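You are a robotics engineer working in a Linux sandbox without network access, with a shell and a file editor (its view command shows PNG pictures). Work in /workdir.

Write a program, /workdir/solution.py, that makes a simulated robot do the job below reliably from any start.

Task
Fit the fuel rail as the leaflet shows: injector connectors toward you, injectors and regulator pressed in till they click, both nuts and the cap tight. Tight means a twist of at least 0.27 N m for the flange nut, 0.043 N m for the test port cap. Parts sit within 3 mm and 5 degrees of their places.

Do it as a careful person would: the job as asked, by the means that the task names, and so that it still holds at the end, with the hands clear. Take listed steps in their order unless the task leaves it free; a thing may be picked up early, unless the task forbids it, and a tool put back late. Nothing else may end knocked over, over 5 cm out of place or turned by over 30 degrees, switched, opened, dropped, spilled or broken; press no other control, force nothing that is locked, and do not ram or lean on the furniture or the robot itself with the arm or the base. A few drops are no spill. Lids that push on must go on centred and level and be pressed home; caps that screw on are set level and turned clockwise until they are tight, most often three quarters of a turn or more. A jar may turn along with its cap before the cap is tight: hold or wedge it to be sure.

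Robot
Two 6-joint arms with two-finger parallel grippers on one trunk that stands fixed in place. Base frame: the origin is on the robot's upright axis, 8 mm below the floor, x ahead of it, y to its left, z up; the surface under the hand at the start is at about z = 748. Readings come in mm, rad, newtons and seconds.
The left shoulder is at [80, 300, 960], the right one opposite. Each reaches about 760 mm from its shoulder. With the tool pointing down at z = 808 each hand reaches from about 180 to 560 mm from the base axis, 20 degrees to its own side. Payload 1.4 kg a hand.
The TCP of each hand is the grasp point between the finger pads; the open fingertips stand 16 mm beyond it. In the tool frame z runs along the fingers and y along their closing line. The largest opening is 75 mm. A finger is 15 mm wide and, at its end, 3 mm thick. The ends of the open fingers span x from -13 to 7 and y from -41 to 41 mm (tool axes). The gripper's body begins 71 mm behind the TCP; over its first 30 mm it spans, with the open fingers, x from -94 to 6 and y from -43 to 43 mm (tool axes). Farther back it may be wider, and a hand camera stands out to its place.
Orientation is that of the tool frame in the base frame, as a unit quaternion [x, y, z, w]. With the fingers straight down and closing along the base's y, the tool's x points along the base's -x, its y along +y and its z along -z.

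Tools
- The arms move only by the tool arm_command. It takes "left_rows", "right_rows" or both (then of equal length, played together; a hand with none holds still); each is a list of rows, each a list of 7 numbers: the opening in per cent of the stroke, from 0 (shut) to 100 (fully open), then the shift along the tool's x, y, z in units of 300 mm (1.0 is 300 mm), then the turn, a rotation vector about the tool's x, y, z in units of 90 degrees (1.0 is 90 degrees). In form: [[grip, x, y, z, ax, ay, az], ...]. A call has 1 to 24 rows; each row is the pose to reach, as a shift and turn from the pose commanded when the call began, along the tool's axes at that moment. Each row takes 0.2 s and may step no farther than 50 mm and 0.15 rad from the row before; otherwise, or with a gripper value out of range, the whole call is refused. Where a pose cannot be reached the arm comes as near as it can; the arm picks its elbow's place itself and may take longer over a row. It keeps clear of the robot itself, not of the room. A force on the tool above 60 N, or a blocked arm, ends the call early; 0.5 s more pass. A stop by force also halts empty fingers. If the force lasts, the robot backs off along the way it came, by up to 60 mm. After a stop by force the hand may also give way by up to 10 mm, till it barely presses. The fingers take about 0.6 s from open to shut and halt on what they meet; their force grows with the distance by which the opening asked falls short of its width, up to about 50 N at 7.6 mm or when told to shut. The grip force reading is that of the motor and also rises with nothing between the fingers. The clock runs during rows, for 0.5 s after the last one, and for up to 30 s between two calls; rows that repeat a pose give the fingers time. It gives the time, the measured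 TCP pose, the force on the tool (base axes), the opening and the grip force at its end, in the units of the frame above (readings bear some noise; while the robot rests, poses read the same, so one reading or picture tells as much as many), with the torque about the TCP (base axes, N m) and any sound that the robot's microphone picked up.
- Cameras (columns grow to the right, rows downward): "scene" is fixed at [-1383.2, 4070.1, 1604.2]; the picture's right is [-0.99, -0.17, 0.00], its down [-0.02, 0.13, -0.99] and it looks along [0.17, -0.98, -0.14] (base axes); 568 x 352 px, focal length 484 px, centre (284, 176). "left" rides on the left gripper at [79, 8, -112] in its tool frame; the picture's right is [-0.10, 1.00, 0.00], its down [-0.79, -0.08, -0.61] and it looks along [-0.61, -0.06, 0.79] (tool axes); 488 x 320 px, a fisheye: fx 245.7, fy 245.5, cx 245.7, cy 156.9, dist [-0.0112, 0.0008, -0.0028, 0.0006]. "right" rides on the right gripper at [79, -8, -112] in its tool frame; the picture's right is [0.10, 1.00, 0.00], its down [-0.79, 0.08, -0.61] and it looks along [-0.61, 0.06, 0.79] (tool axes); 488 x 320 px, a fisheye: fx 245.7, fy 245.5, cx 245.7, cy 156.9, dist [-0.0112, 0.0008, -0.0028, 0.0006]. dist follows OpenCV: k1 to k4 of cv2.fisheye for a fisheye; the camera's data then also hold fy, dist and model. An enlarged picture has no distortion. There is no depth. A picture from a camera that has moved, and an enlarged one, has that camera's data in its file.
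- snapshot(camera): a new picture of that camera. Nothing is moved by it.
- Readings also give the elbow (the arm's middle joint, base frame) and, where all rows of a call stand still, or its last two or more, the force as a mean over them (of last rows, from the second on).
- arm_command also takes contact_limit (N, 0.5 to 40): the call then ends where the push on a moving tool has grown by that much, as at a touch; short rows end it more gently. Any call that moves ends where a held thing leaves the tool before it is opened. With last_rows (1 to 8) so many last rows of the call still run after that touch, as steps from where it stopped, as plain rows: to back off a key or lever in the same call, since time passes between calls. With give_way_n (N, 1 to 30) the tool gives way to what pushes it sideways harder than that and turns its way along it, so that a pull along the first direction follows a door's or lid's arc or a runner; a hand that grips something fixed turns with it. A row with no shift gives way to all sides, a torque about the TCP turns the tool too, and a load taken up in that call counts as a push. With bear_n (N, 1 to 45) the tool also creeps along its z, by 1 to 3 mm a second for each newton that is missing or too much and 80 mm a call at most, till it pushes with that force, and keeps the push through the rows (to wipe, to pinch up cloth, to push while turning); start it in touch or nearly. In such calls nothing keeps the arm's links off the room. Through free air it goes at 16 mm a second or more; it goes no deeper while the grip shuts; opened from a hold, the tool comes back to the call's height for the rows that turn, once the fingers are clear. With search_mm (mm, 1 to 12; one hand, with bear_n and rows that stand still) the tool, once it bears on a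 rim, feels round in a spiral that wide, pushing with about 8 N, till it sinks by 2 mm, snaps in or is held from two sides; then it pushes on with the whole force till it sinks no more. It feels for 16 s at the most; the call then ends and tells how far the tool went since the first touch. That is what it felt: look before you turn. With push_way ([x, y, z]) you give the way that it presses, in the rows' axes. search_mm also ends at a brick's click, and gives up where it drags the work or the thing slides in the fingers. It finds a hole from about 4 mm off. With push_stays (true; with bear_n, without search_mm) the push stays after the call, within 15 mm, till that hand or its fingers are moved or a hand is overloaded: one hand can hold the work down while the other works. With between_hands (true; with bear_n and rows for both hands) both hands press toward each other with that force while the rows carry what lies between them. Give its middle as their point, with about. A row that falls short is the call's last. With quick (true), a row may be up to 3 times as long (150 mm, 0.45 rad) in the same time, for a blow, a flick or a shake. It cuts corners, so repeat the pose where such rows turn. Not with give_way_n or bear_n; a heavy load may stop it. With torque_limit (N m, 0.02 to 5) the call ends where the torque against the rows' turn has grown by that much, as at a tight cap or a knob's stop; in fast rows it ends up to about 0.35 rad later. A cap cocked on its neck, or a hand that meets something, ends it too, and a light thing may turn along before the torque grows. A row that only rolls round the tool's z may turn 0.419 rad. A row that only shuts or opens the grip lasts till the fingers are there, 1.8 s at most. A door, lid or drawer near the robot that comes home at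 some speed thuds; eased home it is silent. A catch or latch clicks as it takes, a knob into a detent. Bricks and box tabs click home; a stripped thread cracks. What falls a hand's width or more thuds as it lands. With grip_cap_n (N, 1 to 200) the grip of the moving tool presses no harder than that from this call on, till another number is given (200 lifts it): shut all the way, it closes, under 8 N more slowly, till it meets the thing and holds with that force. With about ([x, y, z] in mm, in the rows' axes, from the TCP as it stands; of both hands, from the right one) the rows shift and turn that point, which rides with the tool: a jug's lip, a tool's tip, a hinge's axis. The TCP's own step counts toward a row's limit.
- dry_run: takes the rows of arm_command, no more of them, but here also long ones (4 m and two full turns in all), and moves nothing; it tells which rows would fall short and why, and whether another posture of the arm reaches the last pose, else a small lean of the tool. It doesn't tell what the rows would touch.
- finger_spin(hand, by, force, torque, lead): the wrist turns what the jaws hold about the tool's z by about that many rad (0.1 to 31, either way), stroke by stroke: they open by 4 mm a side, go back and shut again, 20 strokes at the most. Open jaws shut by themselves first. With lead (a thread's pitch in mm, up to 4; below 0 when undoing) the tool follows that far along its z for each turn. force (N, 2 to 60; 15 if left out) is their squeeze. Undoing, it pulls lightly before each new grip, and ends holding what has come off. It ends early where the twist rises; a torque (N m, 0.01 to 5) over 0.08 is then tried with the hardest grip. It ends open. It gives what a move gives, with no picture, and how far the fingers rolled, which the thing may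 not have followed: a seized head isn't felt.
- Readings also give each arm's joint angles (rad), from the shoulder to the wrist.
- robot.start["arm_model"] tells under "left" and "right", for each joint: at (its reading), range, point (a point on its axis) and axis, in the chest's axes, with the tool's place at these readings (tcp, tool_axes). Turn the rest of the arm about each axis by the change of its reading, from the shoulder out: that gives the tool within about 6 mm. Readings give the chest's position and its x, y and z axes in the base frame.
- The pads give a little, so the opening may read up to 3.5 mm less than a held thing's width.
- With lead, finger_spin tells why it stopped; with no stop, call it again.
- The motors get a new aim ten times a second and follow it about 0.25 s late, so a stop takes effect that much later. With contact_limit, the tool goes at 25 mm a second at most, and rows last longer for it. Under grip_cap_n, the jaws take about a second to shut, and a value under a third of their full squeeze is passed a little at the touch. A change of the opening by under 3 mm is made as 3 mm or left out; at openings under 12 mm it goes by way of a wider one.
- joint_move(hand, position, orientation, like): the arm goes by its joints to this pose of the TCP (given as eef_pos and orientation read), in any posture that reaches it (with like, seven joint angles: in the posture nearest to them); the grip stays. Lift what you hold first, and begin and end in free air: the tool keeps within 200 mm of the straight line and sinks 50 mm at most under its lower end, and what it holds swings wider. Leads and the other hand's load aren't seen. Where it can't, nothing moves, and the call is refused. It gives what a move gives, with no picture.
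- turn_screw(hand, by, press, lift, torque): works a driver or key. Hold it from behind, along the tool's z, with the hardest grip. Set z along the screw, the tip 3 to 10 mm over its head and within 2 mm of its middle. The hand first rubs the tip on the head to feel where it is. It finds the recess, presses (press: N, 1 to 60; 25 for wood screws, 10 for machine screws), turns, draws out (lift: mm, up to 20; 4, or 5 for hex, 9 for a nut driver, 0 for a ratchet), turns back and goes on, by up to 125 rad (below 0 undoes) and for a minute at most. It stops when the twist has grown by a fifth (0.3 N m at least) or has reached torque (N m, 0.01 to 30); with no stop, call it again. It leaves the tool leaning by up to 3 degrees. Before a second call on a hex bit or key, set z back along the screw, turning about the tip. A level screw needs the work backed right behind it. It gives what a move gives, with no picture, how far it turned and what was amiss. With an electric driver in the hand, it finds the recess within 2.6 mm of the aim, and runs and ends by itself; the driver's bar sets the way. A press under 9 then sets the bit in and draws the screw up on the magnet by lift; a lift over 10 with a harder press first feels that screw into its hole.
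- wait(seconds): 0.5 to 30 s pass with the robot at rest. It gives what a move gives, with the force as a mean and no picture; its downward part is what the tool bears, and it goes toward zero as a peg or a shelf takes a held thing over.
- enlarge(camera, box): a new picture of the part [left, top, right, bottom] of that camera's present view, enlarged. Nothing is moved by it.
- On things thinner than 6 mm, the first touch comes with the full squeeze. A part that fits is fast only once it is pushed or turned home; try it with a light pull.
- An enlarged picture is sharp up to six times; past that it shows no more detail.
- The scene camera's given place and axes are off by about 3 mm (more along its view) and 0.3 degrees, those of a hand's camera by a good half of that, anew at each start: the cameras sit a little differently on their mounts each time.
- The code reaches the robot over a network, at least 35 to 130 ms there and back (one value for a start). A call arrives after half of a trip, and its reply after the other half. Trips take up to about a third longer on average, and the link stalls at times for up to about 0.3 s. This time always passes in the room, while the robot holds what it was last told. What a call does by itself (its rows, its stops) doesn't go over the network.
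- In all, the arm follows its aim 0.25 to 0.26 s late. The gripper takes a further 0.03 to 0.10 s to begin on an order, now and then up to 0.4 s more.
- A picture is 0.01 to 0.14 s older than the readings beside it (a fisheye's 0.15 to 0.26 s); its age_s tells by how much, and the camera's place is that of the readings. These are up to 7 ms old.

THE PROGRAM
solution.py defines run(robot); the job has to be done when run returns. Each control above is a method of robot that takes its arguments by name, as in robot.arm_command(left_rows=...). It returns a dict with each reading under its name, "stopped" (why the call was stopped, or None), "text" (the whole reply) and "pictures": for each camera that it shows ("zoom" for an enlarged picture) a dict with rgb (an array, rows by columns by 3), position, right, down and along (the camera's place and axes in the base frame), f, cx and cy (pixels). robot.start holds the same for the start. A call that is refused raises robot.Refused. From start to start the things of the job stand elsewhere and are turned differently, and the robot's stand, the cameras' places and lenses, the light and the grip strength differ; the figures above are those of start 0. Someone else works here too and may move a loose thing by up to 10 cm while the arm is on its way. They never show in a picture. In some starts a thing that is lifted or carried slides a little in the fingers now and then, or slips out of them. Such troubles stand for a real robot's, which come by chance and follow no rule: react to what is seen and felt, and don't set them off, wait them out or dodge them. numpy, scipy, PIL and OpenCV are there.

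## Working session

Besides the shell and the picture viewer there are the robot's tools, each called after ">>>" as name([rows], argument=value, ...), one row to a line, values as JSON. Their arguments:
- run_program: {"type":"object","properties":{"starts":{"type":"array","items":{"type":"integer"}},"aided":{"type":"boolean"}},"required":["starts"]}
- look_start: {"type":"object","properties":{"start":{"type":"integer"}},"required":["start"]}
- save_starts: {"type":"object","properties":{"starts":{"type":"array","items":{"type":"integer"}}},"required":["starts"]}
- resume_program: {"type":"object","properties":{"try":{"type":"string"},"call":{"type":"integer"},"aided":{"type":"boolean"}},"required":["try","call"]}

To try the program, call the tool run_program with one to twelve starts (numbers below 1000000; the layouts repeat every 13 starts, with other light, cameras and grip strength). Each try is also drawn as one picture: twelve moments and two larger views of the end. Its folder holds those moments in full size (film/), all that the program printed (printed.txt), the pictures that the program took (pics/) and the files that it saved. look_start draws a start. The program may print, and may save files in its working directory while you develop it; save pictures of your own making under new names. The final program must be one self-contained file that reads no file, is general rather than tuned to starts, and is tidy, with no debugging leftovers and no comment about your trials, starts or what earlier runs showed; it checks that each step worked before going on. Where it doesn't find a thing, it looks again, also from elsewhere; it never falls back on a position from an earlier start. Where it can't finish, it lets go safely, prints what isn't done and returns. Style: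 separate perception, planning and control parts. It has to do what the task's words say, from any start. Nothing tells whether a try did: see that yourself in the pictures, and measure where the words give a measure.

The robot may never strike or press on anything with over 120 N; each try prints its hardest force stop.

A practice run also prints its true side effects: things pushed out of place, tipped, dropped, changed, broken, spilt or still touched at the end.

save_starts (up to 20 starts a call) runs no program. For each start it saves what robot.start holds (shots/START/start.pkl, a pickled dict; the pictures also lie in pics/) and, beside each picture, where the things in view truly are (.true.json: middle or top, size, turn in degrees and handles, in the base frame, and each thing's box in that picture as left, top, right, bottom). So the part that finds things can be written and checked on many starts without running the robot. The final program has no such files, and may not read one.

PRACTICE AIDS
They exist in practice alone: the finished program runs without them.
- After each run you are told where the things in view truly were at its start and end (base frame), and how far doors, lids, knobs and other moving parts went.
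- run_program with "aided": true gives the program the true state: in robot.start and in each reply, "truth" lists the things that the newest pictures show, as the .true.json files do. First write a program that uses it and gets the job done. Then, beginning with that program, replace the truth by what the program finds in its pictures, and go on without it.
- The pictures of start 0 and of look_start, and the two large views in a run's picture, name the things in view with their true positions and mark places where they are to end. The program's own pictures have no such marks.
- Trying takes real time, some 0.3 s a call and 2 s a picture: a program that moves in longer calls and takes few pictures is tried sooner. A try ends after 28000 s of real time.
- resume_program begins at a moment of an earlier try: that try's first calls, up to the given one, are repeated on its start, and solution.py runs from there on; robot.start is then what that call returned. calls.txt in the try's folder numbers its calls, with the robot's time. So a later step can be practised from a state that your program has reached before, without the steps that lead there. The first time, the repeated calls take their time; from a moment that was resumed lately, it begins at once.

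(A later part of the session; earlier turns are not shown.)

```bash
cd /workdir && wc -l src/*.py dev/*.py && cat src/i_control.py src/k_handling.py
```

```text
   223 src/a_geometry.py
   217 src/b_shape.py
   290 src/c_things.py
   288 src/d_vision.py
   132 src/e_calibration.py
   259 src/f_search.py
   177 src/g_planning.py
   255 src/h_grasping.py
   161 src/i_control.py
   204 src/j_survey.py
   108 src/k_handling.py
    19 dev/an1.py
    48 dev/arm1.py
    36 dev/arm2.py
    42 dev/base0.py
    15 dev/build.py
    24 dev/cal1.py
    51 dev/cal2.py
     5 dev/cal3.py
    15 dev/cal4.py
    14 dev/cmp.py
    21 dev/collect1.py
    29 dev/collect2.py
    56 dev/dimfit.py
    16 dev/dl.py
     5 dev/ed.py
    35 dev/exp1.py
    36 dev/exp2.py
    21 dev/fake.py
    23 dev/feas.py
    20 dev/feas2.py
    27 dev/feas3.py
    11 dev/fit1.py
    16 dev/fit2.py
    10 dev/fit3.py
    21 dev/fit4.py
    36 dev/fitf.py
    22 dev/fitp.py
    10 dev/fitp2.py
    27 dev/fitp3.py
    11 dev/fitq.py
    12 dev/flex0.py
    51 dev/flex1.py
     9 dev/fol.py
    12 dev/hy1.py
    11 dev/hy2.py
    16 dev/hy3.py
    37 dev/kf.py
    32 dev/kin.py
    26 dev/kin0.py
    18 dev/lag.py
    26 dev/models0.py
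    22 dev/models1.py
    70 dev/models2.py
    22 dev/mont.py
     6 dev/mounts.py
    16 dev/ms.py
    31 dev/ortho.py
    14 dev/plot.py
    19 dev/survey1.py
    14 dev/sv.py
    16 dev/t.py
    17 dev/ti.py
    12 dev/tr.py
    15 dev/ts.py
    71 dev/vt.py
    85 dev/wrap.py
     8 dev/x1.py
    24 dev/x2.py
    15 dev/x3.py
    20 dev/x4.py
    26 dev/x5.py
    11 dev/xc.py
  3820 total
# =============================================================================
# Control
# =============================================================================

class Setback(Exception):
    """A step didn't work; the job looks again and tries once more."""


def eased(total):
    """Progress from 0 to 1 after each row, for a way of total full-speed rows."""
    count = 1
    while True:
        rows = np.arange(count)
        speeds = np.minimum(np.minimum(0.45 * (rows + 1), 0.1 * 2.0 ** np.minimum(rows[::-1], 5)), 1)
        if speeds.sum() >= total:
            return np.cumsum(speeds) / speeds.sum()
        count += 1


class Arm:
    """Moves one arm to true poses in spite of its soft joints and their friction.

    Each joint trails its command by a dead band, on the side given by its last motion;
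    the command leads by as much.  The upright joint also has play that its reading doesn't show.
    What is left over near the work is taken up by a trim.
    """

    load = None  #dev
    DEAD_BAND = np.array([0.21, 0.24, 0.24, 0.55, 0.53, 0.53]) * DEG
    PLAY = 0.16 * DEG
    REVERSAL = 0.12 * DEG
    STIFFNESS = np.array([320.0, 320.0, 320.0, 40.0, 40.0, 40.0]) * 1000    # N mm per rad
    READING_NOISE = np.r_[[0.0005] * 6, [0.15] * 3, [0.0008] * 3]

    def __init__(self, robot, side):
        self.robot, self.side, self.kinematics = robot, side, Kinematics(side)
        self.lens, self.column = robot.start['pictures'][side], None
        self._read(robot.start)
        camera = pose(self.lens['position'], rotation(rotation_vector(
            np.column_stack([self.lens[axis] for axis in ('right', 'down', 'along')]))))
        self.model = ArmModel(self.kinematics, self.q, inverse(self.kinematics.forward(self.q)) @ camera)
        self.asked, self.load = FULL_OPENING, None
        self._restart()

    def _restart(self):
        self.intended, self.called, self.command = self.q, self.q, self.kinematics.forward(self.q)
        self.way, self.preload, self.trim = np.zeros(6), np.zeros(6), np.zeros(3)

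    def _read(self, reply):
        side, sign = self.side, self.kinematics.sign
        angles = reply[side + '_joint angles']
        q = np.array([-sign * angles[0], angles[1], angles[3] - np.pi / 2, angles[4],
                      sign * (angles[5] - np.pi / 2), -sign * angles[6]])
        read = pose(reply[side + '_eef_pos'], Rotation.from_quat(reply[side + '_orientation']).as_matrix())
        system = np.vstack([np.eye(6), self.kinematics.jacobian(q)]) / self.READING_NOISE[:, None]
        misses = np.r_[np.zeros(6), difference(read, self.kinematics.forward(q))] / self.READING_NOISE
        self.q = q + np.linalg.lstsq(system, misses, rcond=None)[0]
        if self.column is not None:
            self.q[0] = np.clip(self.column, self.q[0] - self.PLAY, self.q[0] + self.PLAY)
        self.column = self.q[0]
        self.width, self.text = reply[side + '_width'], reply['text']
        self.force = np.array(reply.get(side + '_mean force', reply[side + '_force']))
        self.torque = np.array(reply[side + '_wrist_torque'])

    @property
    def tool(self):
        return self.model.tool(self.q)

    @property
    def intended_tool(self):
        return self.model.tool(self.intended)

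    @property
    def held(self):
        """The part in the hand, where it is now."""
        return self.load.part.at(self.tool @ self.load.frame)

    def shortfall(self, point=ORIGIN):
        """From where a point of the tool is to where it was meant to be."""
        return carry(self.intended_tool, point) - carry(self.tool, point)

    def _lead(self, q, preload):
        """The pose to command so that the joints go on to q."""
        way = np.clip(self.way + (q - self.intended) / self.REVERSAL, -1, 1)
        if way[0] * self.way[0] < 0:
            self.column = self.intended[0] + self.q[0] - self.called[0]
        self.way, self.intended, self.preload = way, q, preload
        return shifted(self.kinematics.forward(q + way * self.DEAD_BAND + preload), self.trim)

    def play(self, path, openings=None, preloads=0.0, **options):
        """Runs through rows of joint readings, with the fingers' openings and the joints' preloads."""
        openings = np.broadcast_to(self.asked if openings is None else openings, len(path))
        preloads, heard = np.broadcast_to(preloads, np.shape(path)), ''
        for first in range(0, len(path), 24):
            self.called = self.intended
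            chunk = np.array(list(map(self._lead, path[first:first + 24], preloads[first:])))
            steps = inverse(self.command) @ chunk
            rows = np.column_stack([100 * openings[first:first + 24] / FULL_OPENING, place_of(steps) / 300,
                                    rotation_vector(axes_of(steps)) / (np.pi / 2)])
            reply = self.robot.arm_command(**{self.side + '_rows': rows.tolist()}, **options)
            self._read(reply)
            self.command, self.asked, heard = chunk[-1], openings[first + len(chunk) - 1], heard + self.text
            if reply['stopped'] or 'out of reach' in self.text:
                self._restart()
                raise Setback(f'the {self.side} arm was stopped: {reply["stopped"] or "out of reach"}')
        self.text = heard

    def _paced(self, path, pace):
        """Rows along a finely sampled path, of at most pace mm or its equal in turning."""
        steps = difference(*(self.kinematics.forward(part) for part in (path[1:], path[:-1])))
        cost = np.maximum(length(steps[:, :3]), 340 * length(steps[:, 3:])) / pace
        progress = np.r_[0, np.cumsum(cost + 1e-9)]
        marks = eased(progress[-1]) * progress[-1]
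        return np.column_stack([np.interp(marks, progress, joint) for joint in path.T])

    def travel(self, route, opening=None, pace=33.0):
        """Goes by the joints through free air, and learns where the robot takes its command to be."""
        legs = [self._paced(np.linspace(a, b, 30), pace) for a, b in zip([self.intended, *route], route)]
        rows = np.vstack(legs + [route[-1]])
        arriving = travel_length(rows, route[-1]) < 1.5 * travel_length(rows, self.intended) + 1e-6
        self.trim = np.zeros(3)
        self.play(rows, np.where(arriving, self.asked if opening is None else opening, self.asked))
        self.intended = (self.intended + self.q) / 2
        self.command = self.kinematics.forward(self.intended + self.way * self.DEAD_BAND)

    def rows(self, tools, pace):
        path, margin = self.model.solve(tools)
        if margin[1:].min() < 0.012:
            raise Setback(f'the {self.side} arm cannot reach there')
        return self._paced(path, pace)

    def line(self, goal, pace=8.0, point=ORIGIN):
        """Rows that take a point of the tool on a straight line to where it is at the goal pose."""
        start = self.intended_tool @ pose(point)
        steps = np.linspace(0, 1, 16)[:, None] * difference(goal @ pose(point), start)
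        return self.rows(nudged(start, steps) @ pose(-point), pace)

    def glide(self, goal, opening=None, pace=8.0, point=ORIGIN, trimming=0.0):
        """Goes on a straight line, making up for the given share of the present shortfall."""
        rows = self.line(goal, pace, point)
        self.trim = self.trim + trimming * np.clip(self.shortfall(point), -4, 4)
        self.play(np.vstack([rows, rows[-1]]), opening)

    def grip(self, opening, **options):
        self.play([self.intended] * 3, opening, self.preload, **options)

    def blank_picture(self, data):
        return Picture(data, self.model.camera(self.q), Thing('hand', hand_shape(round(self.width)), self.tool))

    def look(self, points=None, margin=6.0):
        """A picture of all that the camera sees, or one enlarged on the points with a margin in mm."""
        if points is None:
            return self.blank_picture(self.robot.snapshot(camera=self.side)['pictures'][self.side])
        view = self.blank_picture(self.lens)
        pixels = np.clip(view.project(points), 0, view.size)
        low, high = pixels.min(axis=0), pixels.max(axis=0)
        half = (high - low) / 2 + margin * view.focal / length(points - view.eye).min()
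        half = np.minimum(np.maximum(half.max(), 38), view.size / 2)
        middle = np.clip((low + high) / 2, half, view.size - half)
        box = [int(round(value)) for value in (*(middle - half), *(middle + half))]
        return self.blank_picture(self.robot.enlarge(camera=self.side, box=box)['pictures']['zoom'])
SQUEEZE = {'seal': 3, 'injector': 40, 'spacer': 30, 'rail': 200, 'nut': 30, 'cap': 10, 'regulator': 45}


class Load:
    """A part in a hand: its pose in the tool frame, and its width there."""

    def __init__(self, part, frame, width):
        self.part, self.frame, self.width = part, frame, width


class Handler(Station):
    """Takes parts up and sets them down, guided by the hand's own camera."""

    def go_to(self, arm, tool, opening=FULL_OPENING):
        q, margin = arm.model.solve(shifted(tool, arm.model.local))
        if margin < 0.02:
            raise Setback(f'the {arm.side} arm cannot reach there')
        self.go(arm, q, opening)

    def onlookers(self, arm, thing):
        """All that may hide some of a thing from the arm's camera."""
        if arm.load and thing is not arm.load.part:
            return self.world.solids(thing, arm.load.part) + [arm.held]
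        return self.world.solids(thing)

    def register(self, arm, thing, picture, focus, doubt):
        """Corrects where the arm is believed to be, from a known thing in a close picture.

        Returns the thing as it is seen to be turned about the focus.
        """
        fit = measure(thing, picture, focus, doubt, self.onlookers(arm, thing))
        shift = focus - carry(fit.thing.frame @ inverse(thing.frame), focus)
        dbg('  register', thing.kind, 'm %.2f n %d' % (fit.match, fit.count), shift, difference(fit.thing.frame, thing.frame)[3:] / DEG, 'short', arm.shortfall())  #dev
        note('measure', picture=picture, thing=thing, fit=fit.thing, others=self.onlookers(arm, thing), focus=focus, doubt=doubt, match=fit.match)  #dev
        if fit.match < 0.3 or fit.count < 20:
            raise Setback(f'the {thing.kind} is not where it was')
        arm.model.local = arm.model.local + shift
        picture.repose(arm.model.camera(arm.q))
        return thing.at(shifted(fit.thing.frame, shift))

    def check_load(self, arm, picture, shift, turn_deg):
        """Finds how the part sits in the hand."""
        held, pinch = arm.held, carry(arm.tool, PAD_MIDDLE)
        doubt = spread((shift, shift / 2, shift), 0.5 if held.kind == 'seal' else turn_deg, axes_of(arm.tool))
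        fit = measure(held, picture, pinch, doubt, self.onlookers(arm, arm.load.part))
        dbg('  load', held.kind, 'm %.2f n %d' % (fit.match, fit.count), difference(inverse(arm.tool) @ fit.thing.frame, arm.load.frame) * U6, 'w', arm.width)  #dev
        note('measure', picture=picture, thing=held, fit=fit.thing, others=self.onlookers(arm, arm.load.part), focus=pinch, doubt=doubt, match=fit.match)  #dev
        if fit.match < 0.3 or fit.count < 20:
            raise Setback(f'the {held.kind} is not in the hand as it was taken')
        arm.load.frame = inverse(arm.tool) @ fit.thing.frame

    @staticmethod
    def outline(thing):
        """Points that frame a thing for an enlarged picture."""
        balls = thing.balls()
        return (balls[:, None, :3] + balls[:, None, 3:] * np.vstack([np.eye(3), -np.eye(3)])).reshape(-1, 3)

    @staticmethod
    def home_in(arm, goal, point=ORIGIN, tolerance=0.7):
        arm.glide(goal, point=point, trimming=0.5)
        for _ in range(3):
            if length(arm.shortfall(point)) < tolerance:
                break
            arm.glide(goal, point=point, trimming=0.8)

    def take(self, arm, part, grip, width, opening):
        def goal(back):
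            return opened(part.frame @ grip, (opening - width) / 2) @ pose(-back * Z)

        upright = axis_of(part.frame)[2] > 0.99
        turn = (0.3, 0.3, 6 if part.kind in ('nut', 'injector') else 1) if upright else 4
        self.go_to(arm, part.frame @ grip @ pose(-BACK_OFF * Z), opening)
        for back, slack in ((16, 4), (0, 1)):
            pinch = carry(part.frame @ grip, PAD_MIDDLE)
            part.frame = self.register(arm, part, arm.look(self.outline(part), 2 + 2 * slack), pinch, spread(slack, turn)).frame
            self.home_in(arm, goal(back), tolerance=0.9 + back)
        dbg('  at grip', arm.shortfall(), arm.force)  #dev
        rows = arm.line(part.frame @ grip, 3)
        arm.play(rows, np.linspace(opening, width, len(rows) + 1)[1:], grip_cap_n=SQUEEZE[part.kind])
        arm.grip(0)
        dbg('  gripped', arm.width, width, arm.shortfall(), arm.force)  #dev
        if not -5 < arm.width - width < 3:
            raise Setback(f'the {part.kind} is not between the fingers')
        arm.load = Load(part, inverse(arm.tool) @ part.frame, width)
        arm.glide(shifted(arm.intended_tool, 25 * Z), pace=5)
        self.check_load(arm, arm.look(self.outline(arm.held)), 1.5, 5)

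    @staticmethod
    def aim(arm, goal):
        """The tool pose that has the load at the goal; a round part is turned no more than it must be."""
        if arm.load.part.kind in ROUND:
            held = axes_of(arm.intended_tool @ arm.load.frame)
            goal = pose(place_of(goal), swing(held[:, 2], axis_of(goal)) @ held)
        return goal @ inverse(arm.load.frame)

    def hover(self, arm, goal, host, focus, heights):
        """Brings the load down over its goal, with a look at it and the host before each step."""
        for slack, height in zip((2.5, 0.8, 0.8, 0.8), heights):
            picture = arm.look(np.vstack([self.outline(arm.held), focus + ring_points(18, [-15, 0], 6)]), 4)
            self.check_load(arm, picture, 1, 2)
            self.register(arm, host, picture, focus, spread(slack, 0.3))
            self.home_in(arm, self.aim(arm, shifted(goal, height * Z)), place_of(arm.load.frame))

    def let_go(self, arm, opening):
        arm.load.part.frame = arm.held.frame
        gap, arm.load = (opening - arm.load.width) / 2, None
        arm.grip(opening)
        arm.glide(arm.intended_tool @ pose(-BACK_OFF * Z))
```

```bash
cd /workdir && cat src/a_geometry.py src/j_survey.py
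```

```text
"""Fits a fuel rail to its manifold with two arms and their hand cameras.

The file has five parts: geometry, shapes of the things, perception, planning
and control, and the job itself.  Lengths are in mm, angles in rad unless named
otherwise, and a pose is a 4 x 4 matrix.
"""
import re
from functools import cached_property, lru_cache

import cv2
import numpy as np
from scipy import fft
from scipy.optimize import least_squares
from scipy.spatial import ConvexHull
from scipy.spatial.transform import Rotation

# =============================================================================
# Geometry
# =============================================================================

X, Y, Z = np.eye(3)
DEG = np.pi / 180


def unit(v):
    v = np.asarray(v, float)
    return v / np.maximum(np.linalg.norm(v, axis=-1, keepdims=True), 1e-12)


def length(v):
    return np.linalg.norm(v, axis=-1)


def dot(a, b):
    return np.sum(a * b, axis=-1)


def wrap(angle):
    return (angle + np.pi) % (2 * np.pi) - np.pi


def angle_between(a, b):
    return np.arccos(np.clip(dot(unit(a), unit(b)), -1, 1))


def heading(v):
    return np.arctan2(v[..., 1], v[..., 0])


def rot(axis, angle):
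    """Rotation matrices about the x (0), y (1) or z (2) axis."""
    angle = np.asarray(angle, float)
    matrix = np.zeros(angle.shape + (3, 3))
    i, j = (axis + 1) % 3, (axis + 2) % 3
    matrix[..., axis, axis] = 1
    matrix[..., i, i] = matrix[..., j, j] = np.cos(angle)
    matrix[..., j, i] = np.sin(angle)
    matrix[..., i, j] = -np.sin(angle)
    return matrix


def rotation(vector):
    return Rotation.from_rotvec(vector).as_matrix()


def rotation_vector(matrix):
    return Rotation.from_matrix(matrix).as_rotvec()


def swing(a, b):
    """The shortest rotation that takes direction a to direction b."""
    axis = np.cross(a, b)
    if length(axis) < 1e-9:
        axis = square_to(a)
    return rotation(unit(axis) * angle_between(a, b))


def square_to(v):
    return unit(np.cross(v, X if abs(unit(v)[0]) < 0.8 else Y))


def transposed(matrix):
    return np.swapaxes(matrix, -1, -2)


def turned(matrix, v):
    return np.einsum('...ij,...j->...i', matrix, v)


def pose(position=(0, 0, 0), axes=np.eye(3)):
    position, axes = np.asarray(position, float), np.asarray(axes, float)
    result = np.zeros(np.broadcast_shapes(position.shape[:-1], axes.shape[:-2]) + (4, 4))
    result[..., :3, :3] = axes
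    result[..., :3, 3] = position
    result[..., 3, 3] = 1
    return result


def place_of(frame):
    return frame[..., :3, 3]


def axes_of(frame):
    return frame[..., :3, :3]


def axis_of(frame, index=2):
    return frame[..., :3, index]


def inverse(frame):
    back = transposed(axes_of(frame))
    return pose(-turned(back, place_of(frame)), back)


def carry(frame, points):
    """Points given in a frame, in that frame's parent."""
    return np.asarray(points, float) @ transposed(axes_of(frame)) + place_of(frame)


def placed(frames, points):
    """Points, or balls with their radii, given in a frame, for each of some poses of that frame."""
    centres = points[..., :3] @ transposed(axes_of(frames)) + place_of(frames)[..., None, :]
    radii = np.broadcast_to(points[..., 3:], centres.shape[:-1] + (points.shape[-1] - 3,))
    return np.concatenate([centres, radii], axis=-1)


def shifted(frame, shift):
    return pose(place_of(frame) + shift, axes_of(frame))


def nudged(frame, step):
    """The frame moved by step[:3] and turned about its own origin by step[3:]."""
    return pose(place_of(frame) + step[..., :3], rotation(step[..., 3:]) @ axes_of(frame))


def difference(goal, frame):
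    """The step for which nudged(frame, step) is the goal."""
    turn = rotation_vector(axes_of(goal) @ transposed(axes_of(frame)))
    return np.concatenate([place_of(goal) - place_of(frame), turn], axis=-1)


def turned_about(frame, point, matrix):
    return pose(point + turned(matrix, place_of(frame) - point), matrix @ axes_of(frame))


def lever(arm):
    """Turns a step of a frame into the step of a point that rides at arm from it."""
    matrix = np.eye(6)
    matrix[:3, 3:] = np.cross(np.eye(3), arm).T
    return matrix


def spread(shift, turn_deg, axes=np.eye(3)):
    """Covariance of a step, from standard deviations along and about the given axes."""
    sigma = np.r_[np.broadcast_to(shift, 3), np.broadcast_to(turn_deg, 3) * DEG]
    frame = np.kron(np.eye(2), axes)
    return frame @ np.diag(sigma ** 2) @ frame.T


def spread_at(covariance, arm):
    """The covariance of a step of a frame, as that of a frame that rides at arm from it."""
    return lever(arm) @ covariance @ lever(arm).T


class Kinematics:
    """Closed-form kinematics of one arm; both arms use the same signs of the angles."""

    OFFSET, UPPER, WRIST, STRETCH = 20.0, 264.0, 74.0, 512.0
    FORE = np.array([245.0, 0.0, 60.0])
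    TOOL = np.array([44.0, 0.0, 166.3])
    TOOL_AXES = np.array([[0, 0, 1.0], [0, 1, 0], [-1, 0, 0]])
    LIMITS = np.array([[-2.58, 2.58], [-1.536, 2.059], [-1.536, 1.484],
                       [-1.536, 1.536], [-1.536, 1.536], [-2.059, 2.059]])

    def __init__(self, side):
        self.sign = 1 if side == 'left' else -1
        self.base = np.array([60.0, 300.0 * self.sign, 960.0])

    def chain(self, q):
        """Tool pose, a point on each joint's axis, and each joint's axis."""
        q = np.asarray(q, float)
        column = rot(2, q[..., 0])
        upper = column @ rot(1, q[..., 1])
        fore = upper @ rot(1, q[..., 2])
        wrist = fore @ rot(1, q[..., 3])
        hand = wrist @ rot(2, q[..., 4])
        tool = hand @ rot(0, q[..., 5]) @ self.TOOL_AXES
        shoulder = self.base + self.OFFSET * column[..., 0]
        elbow = shoulder + self.UPPER * upper[..., 2]
        knuckle = elbow + fore @ self.FORE
        centre = knuckle + self.WRIST * wrist[..., 0]
        points = [np.broadcast_to(self.base, elbow.shape), shoulder, elbow, knuckle, centre, centre]
        axes = [column[..., 2]] + [column[..., 1]] * 3 + [wrist[..., 2], hand[..., 0]]
        return pose(centre + tool @ self.TOOL, tool), np.stack(points, -2), np.stack(axes, -2)

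    def forward(self, q):
        return self.chain(q)[0]

    def jacobian(self, q):
        tool, points, axes = self.chain(q)
        linear = np.cross(axes, place_of(tool)[..., None, :] - points)
        return transposed(np.concatenate([linear, axes], axis=-1))

    def solve(self, tool):
        """Joint angles for tool poses, and how far they keep from the limits (< 0: no reach)."""
        centre = place_of(tool) - axes_of(tool) @ self.TOOL - self.base
        yaw = heading(centre)
        local = rot(2, -yaw) @ axes_of(tool) @ self.TOOL_AXES.T
        lean = np.arcsin(np.clip(local[..., 1, 0], -1, 1))
        pitch = np.arctan2(-local[..., 2, 0], local[..., 0, 0])
        pitch = np.where(pitch < -1.5, pitch + 2 * np.pi, pitch)
        roll = np.arctan2(-local[..., 1, 2], local[..., 1, 1])
        out = length(centre[..., :2]) - self.OFFSET - self.WRIST * np.cos(pitch)
        up = centre[..., 2] + self.WRIST * np.sin(pitch)
        fore = length(self.FORE)
        cosine = (out ** 2 + up ** 2 - self.UPPER ** 2 - fore ** 2) / (2 * self.UPPER * fore)
        bend = np.arccos(np.clip(cosine, -1, 1))
        shoulder = np.arctan2(out, up) - np.arctan2(fore * np.sin(bend), self.UPPER + fore * np.cos(bend))
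        elbow = bend - np.arctan2(self.FORE[0], self.FORE[2])
        q = np.stack([yaw, shoulder, elbow, pitch - shoulder - elbow, lean, roll], axis=-1)
        margin = np.minimum(q - self.LIMITS[:, 0], self.LIMITS[:, 1] - q).min(axis=-1)
        return q, np.minimum(margin, (self.STRETCH - np.hypot(out, up)) / 100)
# =============================================================================
# The job
# =============================================================================

LANDMARKS = np.array([(0, y, BOSS_TOP + 1) for y in BOSS_Y] + [(STUD_X, y, STUD_TOP + 1) for y in STUD_Y]
                     + [(x, y, 58.5) for x in (-32, 100) for y in (-170, 0, 170)]
                     + [(-64, y, 7) for y in (-200, 0, 200)])
STOCK = {'seal block': 1, 'parts block': 1, 'driver': 1, 'leaflet': 1, 'rail': 1, 'injector': 4, 'regulator': 1}


class Station:
    """The two arms and what they know of the table: moves them about and makes them look."""

    def __init__(self, robot):
        self.arms = {side: Arm(robot, side) for side in ('left', 'right')}
        self.world = World()
        self.calibration = Calibration({side: arm.model for side, arm in self.arms.items()})
        self.album, self.active = [], None

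    @staticmethod
    def parking(arm):
        return np.array([0.45 * arm.kinematics.sign, 0.0, 0.0, 1.35, 0, 0])

    def router(self, arm, opening=FULL_OPENING):
        if arm.load:
            balls = np.vstack([hand_balls(arm.width), arm.load.part.at(arm.load.frame).balls()])
            return Router(self.world, arm.model, self.world.without(arm.load.part), balls)
        return Router(self.world, arm.model, self.world.without(), hand_balls(opening))

    def park(self):
        if self.active:
            self.go(self.active, self.parking(self.active))
            self.active = None

    def go(self, arm, q, opening=FULL_OPENING):
        """Takes an arm through free air, and an empty hand to the opening."""
        if arm is not self.active:
            self.park()
        self.active = arm
        route = self.router(arm, arm.asked).route(arm.intended, q, self.router(arm, opening))
        if route is None:
            raise Setback(f'the {arm.side} arm finds no way')
        arm.travel(route, None if arm.load else opening)
        arm.model.local = ORIGIN

    def gauge_camera(self, arm):
        views = []
        for opening in (14, 40, FULL_OPENING):
            arm.grip(opening)
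            tips = carry(arm.tool, [(x, y * (opening / 2 + 14), z) for x, z in ((6, -35), (-25, 0), (6, 16))
                                    for y in (-1, 1)])
            views.append((arm.look(tips), arm.width))
        match = fit_mount(arm.model, arm.q, views)
        note('mount', views=views, match=match, mount=arm.model.mount, side=arm.side, q=arm.q)  #dev
        return match

    def sight_manifold(self, arm):
        pictures = [arm.look()]
        self.album.append((arm, arm.q, pictures[0]))
        if self.calibration.count(arm.side):
            pictures.append(arm.look(self.world.manifold.point(LANDMARKS), 15))
        found = self.calibration.sight(arm.side, arm.q, pictures)
        self.world.manifold = self.calibration.manifold
        dbg('sight', arm.side, found, arm.model.errors[:6] / DEG, arm.model.errors[6:12])  #dev
        note('sight', side=arm.side, q=arm.q, way=arm.way, lag=arm.kinematics.solve(arm.command)[0] - arm.q, pictures=pictures, found=found, sighting=self.calibration.sightings[-1:])  #dev
        return found

    def calibrate(self, arm):
        sign = arm.kinematics.sign
        for q in ([-0.6, 0.35, -0.37, 1.4, 0, -0.3], [-0.8, 0.45, -0.5, 1.4, 0, -0.35], [-0.3, 0.25, -0.2, 1.35, 0, -0.2]):
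            arm.travel([np.array(q) * [sign, 1, 1, 1, sign, sign]])
            if self.gauge_camera(arm) and self.sight_manifold(arm):
                break
        else:
            raise Setback('the manifold is not to be seen')
        self.world.things = [make('unknown', self.world.manifold.frame, 1.0)]
        cameras = [arm.model.camera(arm.q)]
        for _ in range(12):
            if self.calibration.count(arm.side) >= 8:
                break
            q, _ = plan_view(self.router(arm), arm.q, self.world.manifold.point(LANDMARKS), (270, 340, 420), cameras)
            self.go(arm, q)
            cameras.append(arm.model.camera(arm.q))
            self.sight_manifold(arm)
        self.park()

    def pictures(self):
        for arm, q, picture in self.album:
            picture.repose(arm.model.camera(q))
        return [picture for _, _, picture in self.album]

    def view(self, points, distances, earlier=(), steepness=0.0, arms=None):
        """Takes the best placed arm to where its camera sees the points, and returns that arm."""
        options = []
        for arm in arms or self.arms.values():
            found = plan_view(self.router(arm), arm.intended, points, distances, earlier, steepness)
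            if found:
                options.append((found[1] + 0.4 * (arm is self.active), arm, found[0]))
        if not options:
            raise Setback('there is no view of that place')
        _, arm, q = max(options, key=lambda option: option[0])
        self.go(arm, q)
        return arm

    def table_points(self, step, centre=ORIGIN, radius=np.inf):
        """A grid on what the arms can reach of the table."""
        points = level_grid((215, -700), (820, 700), step, self.world.table)
        reach = np.min([length(points - arm.kinematics.base) for arm in self.arms.values()], axis=0)
        near = (reach < 800) & (length((points - centre)[:, :2]) < radius)
        return self.world.ground(points[near & (self.world.manifold.local(points)[:, 0] < 240)])

    def cover(self, points, pictures, times):
        """Adds pictures until each point shows in so many of them, as far as that can be done."""
        things = self.world.solids()
        points = points[np.all([thing.distance(points) > 6 for thing in things], axis=0)]

        def shown(picture):
            return picture.sees(points, things) & (length(points - picture.eye) < 470)

        counts = sum(map(shown, pictures), np.zeros(len(points), int))
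        while (counts < times).any():
            left = points[counts < times]
            seed = left[np.argmax((length(left[:, None] - left) < 130).sum(axis=1))]
            patch = (length(points - seed) < 130) & (counts < times)
            earlier = [picture.camera for picture in pictures if picture.sees(seed[None], things)[0]]
            try:
                arm = self.view(points[patch][::patch.sum() // 20 + 1], (260, 330, 400), earlier, 0.5)
                pictures.append(arm.look())
                gained = shown(pictures[-1])
            except Setback:
                gained = np.zeros(len(points), bool)
            dbg('patch', seed, patch.sum(), len(left), gained[patch].sum())  #dev
            counts += gained + times * patch * (gained[patch].sum() < max(4, 0.2 * patch.sum()))
        return pictures

    def inspect(self, kind, spot):
        """Looks closely from several sides; the part of that kind at the spot, or None."""
        world, pictures, merit = self.world, [], 0.0
        size = SHAPES[kind].size.max() * world.scale
        points = spot + ring_points(0.15 * size, (0, 0.1 * size), 6)
        while len(pictures) < 2 or 0.3 < merit < 0.62 and len(pictures) < 4:
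            try:
                arm = self.view(points, (220, 280, 340), [picture.camera for picture in pictures], 1.2)
            except Setback:
                break
            pictures.append(arm.look(points, 0.55 * size + 8))
            fit, merit = (pose_injector(spot, pictures, world.scale, world.solids()) if kind == 'injector'
                          else pose_round(kind, spot, pictures, world.scale, world.solids()))
            merit *= world.clearance(fit.thing.balls(), [world.manifold] + world.of_kind(kind)) > -9
            dbg('inspect', kind, spot, arm.side, merit, fit.match, fit.count)  #dev
            note('inspect', kind=kind, spot=spot, pictures=pictures, thing=fit.thing, merit=merit, others=world.solids())  #dev
        return fit.thing if merit > 0.46 else None

    def spots(self, kind, pictures, centre, radius):
        """Where a part of that kind may be, the likeliest first."""
        world = self.world
        if kind == 'injector':
            spots = green_spots(pictures, world.table, world.solids(), 4)
            return spots[length((spots - centre)[:, :2]) < radius]
        size = SHAPES[kind].size * world.scale
        places = self.table_points(size[0] / 9, centre, radius)
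        colour = 'brass' if kind in ('regulator', 'nut') else 'dark'
        return round_spots(pictures, places + 0.45 * size.min() * Z, size[0] / 2, colour, world.solids(), 4)

    def hunt(self, kind, pictures, tried, centre=ORIGIN, radius=np.inf):
        """Finds one more part of that kind in the pictures and adds it to the world."""
        for spot in self.spots(kind, pictures, centre, radius):
            if all(length(spot - other) > 15 for other in tried):
                tried.append(spot)
                thing = self.inspect(kind, spot)
                if thing:
                    self.world.things.append(thing)
                    return thing
        return None

    def survey(self):
        """Finds all that is on the table, with more pictures for as long as something is missing."""
        world, pictures = self.world, self.pictures()
        for times in (1, 3, 5):
            self.cover(self.table_points(25) + 16 * Z, pictures, times)
            for kind in ('seal block', 'parts block', 'rail', 'driver', 'leaflet'):
                if not world.of_kind(kind):
                    others = [world.manifold] + world.of_kind('seal block', 'parts block')
                    thing = find_standing(kind, pictures, world.manifold, others)
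                    world.things += [thing, *load_of(thing)] if thing else []
            if world.of_kind('driver') and world.of_kind('leaflet'):
                world.of_kind('unknown')[0].frame = world.manifold.frame @ pose((150, 0, -90))
            tried = []
            while len(world.of_kind('injector')) < 4 and self.hunt('injector', pictures, tried):
                pass
            for block in world.of_kind('parts block'):
                upright = make('regulator', pose(block.point(REGULATOR_HOLE - SPIGOT * Z)), world.scale)
                views = best_views(pictures, upright.middle[None], world.solids(), 5)
                if not world.of_kind('regulator') and views and settle([upright], views, world.solids())[1] > 0.4:
                    world.things += filter(None, [self.inspect('regulator', upright.middle)])
            if not world.of_kind('regulator'):
                self.hunt('regulator', pictures, [])
            missing = [kind for kind, count in STOCK.items() if len(world.of_kind(kind)) < count]
            dbg('missing', missing, len(pictures))  #dev
            if not missing:
                break
        self.album = []
        world.things = world.solids()[1:]
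        return missing
```

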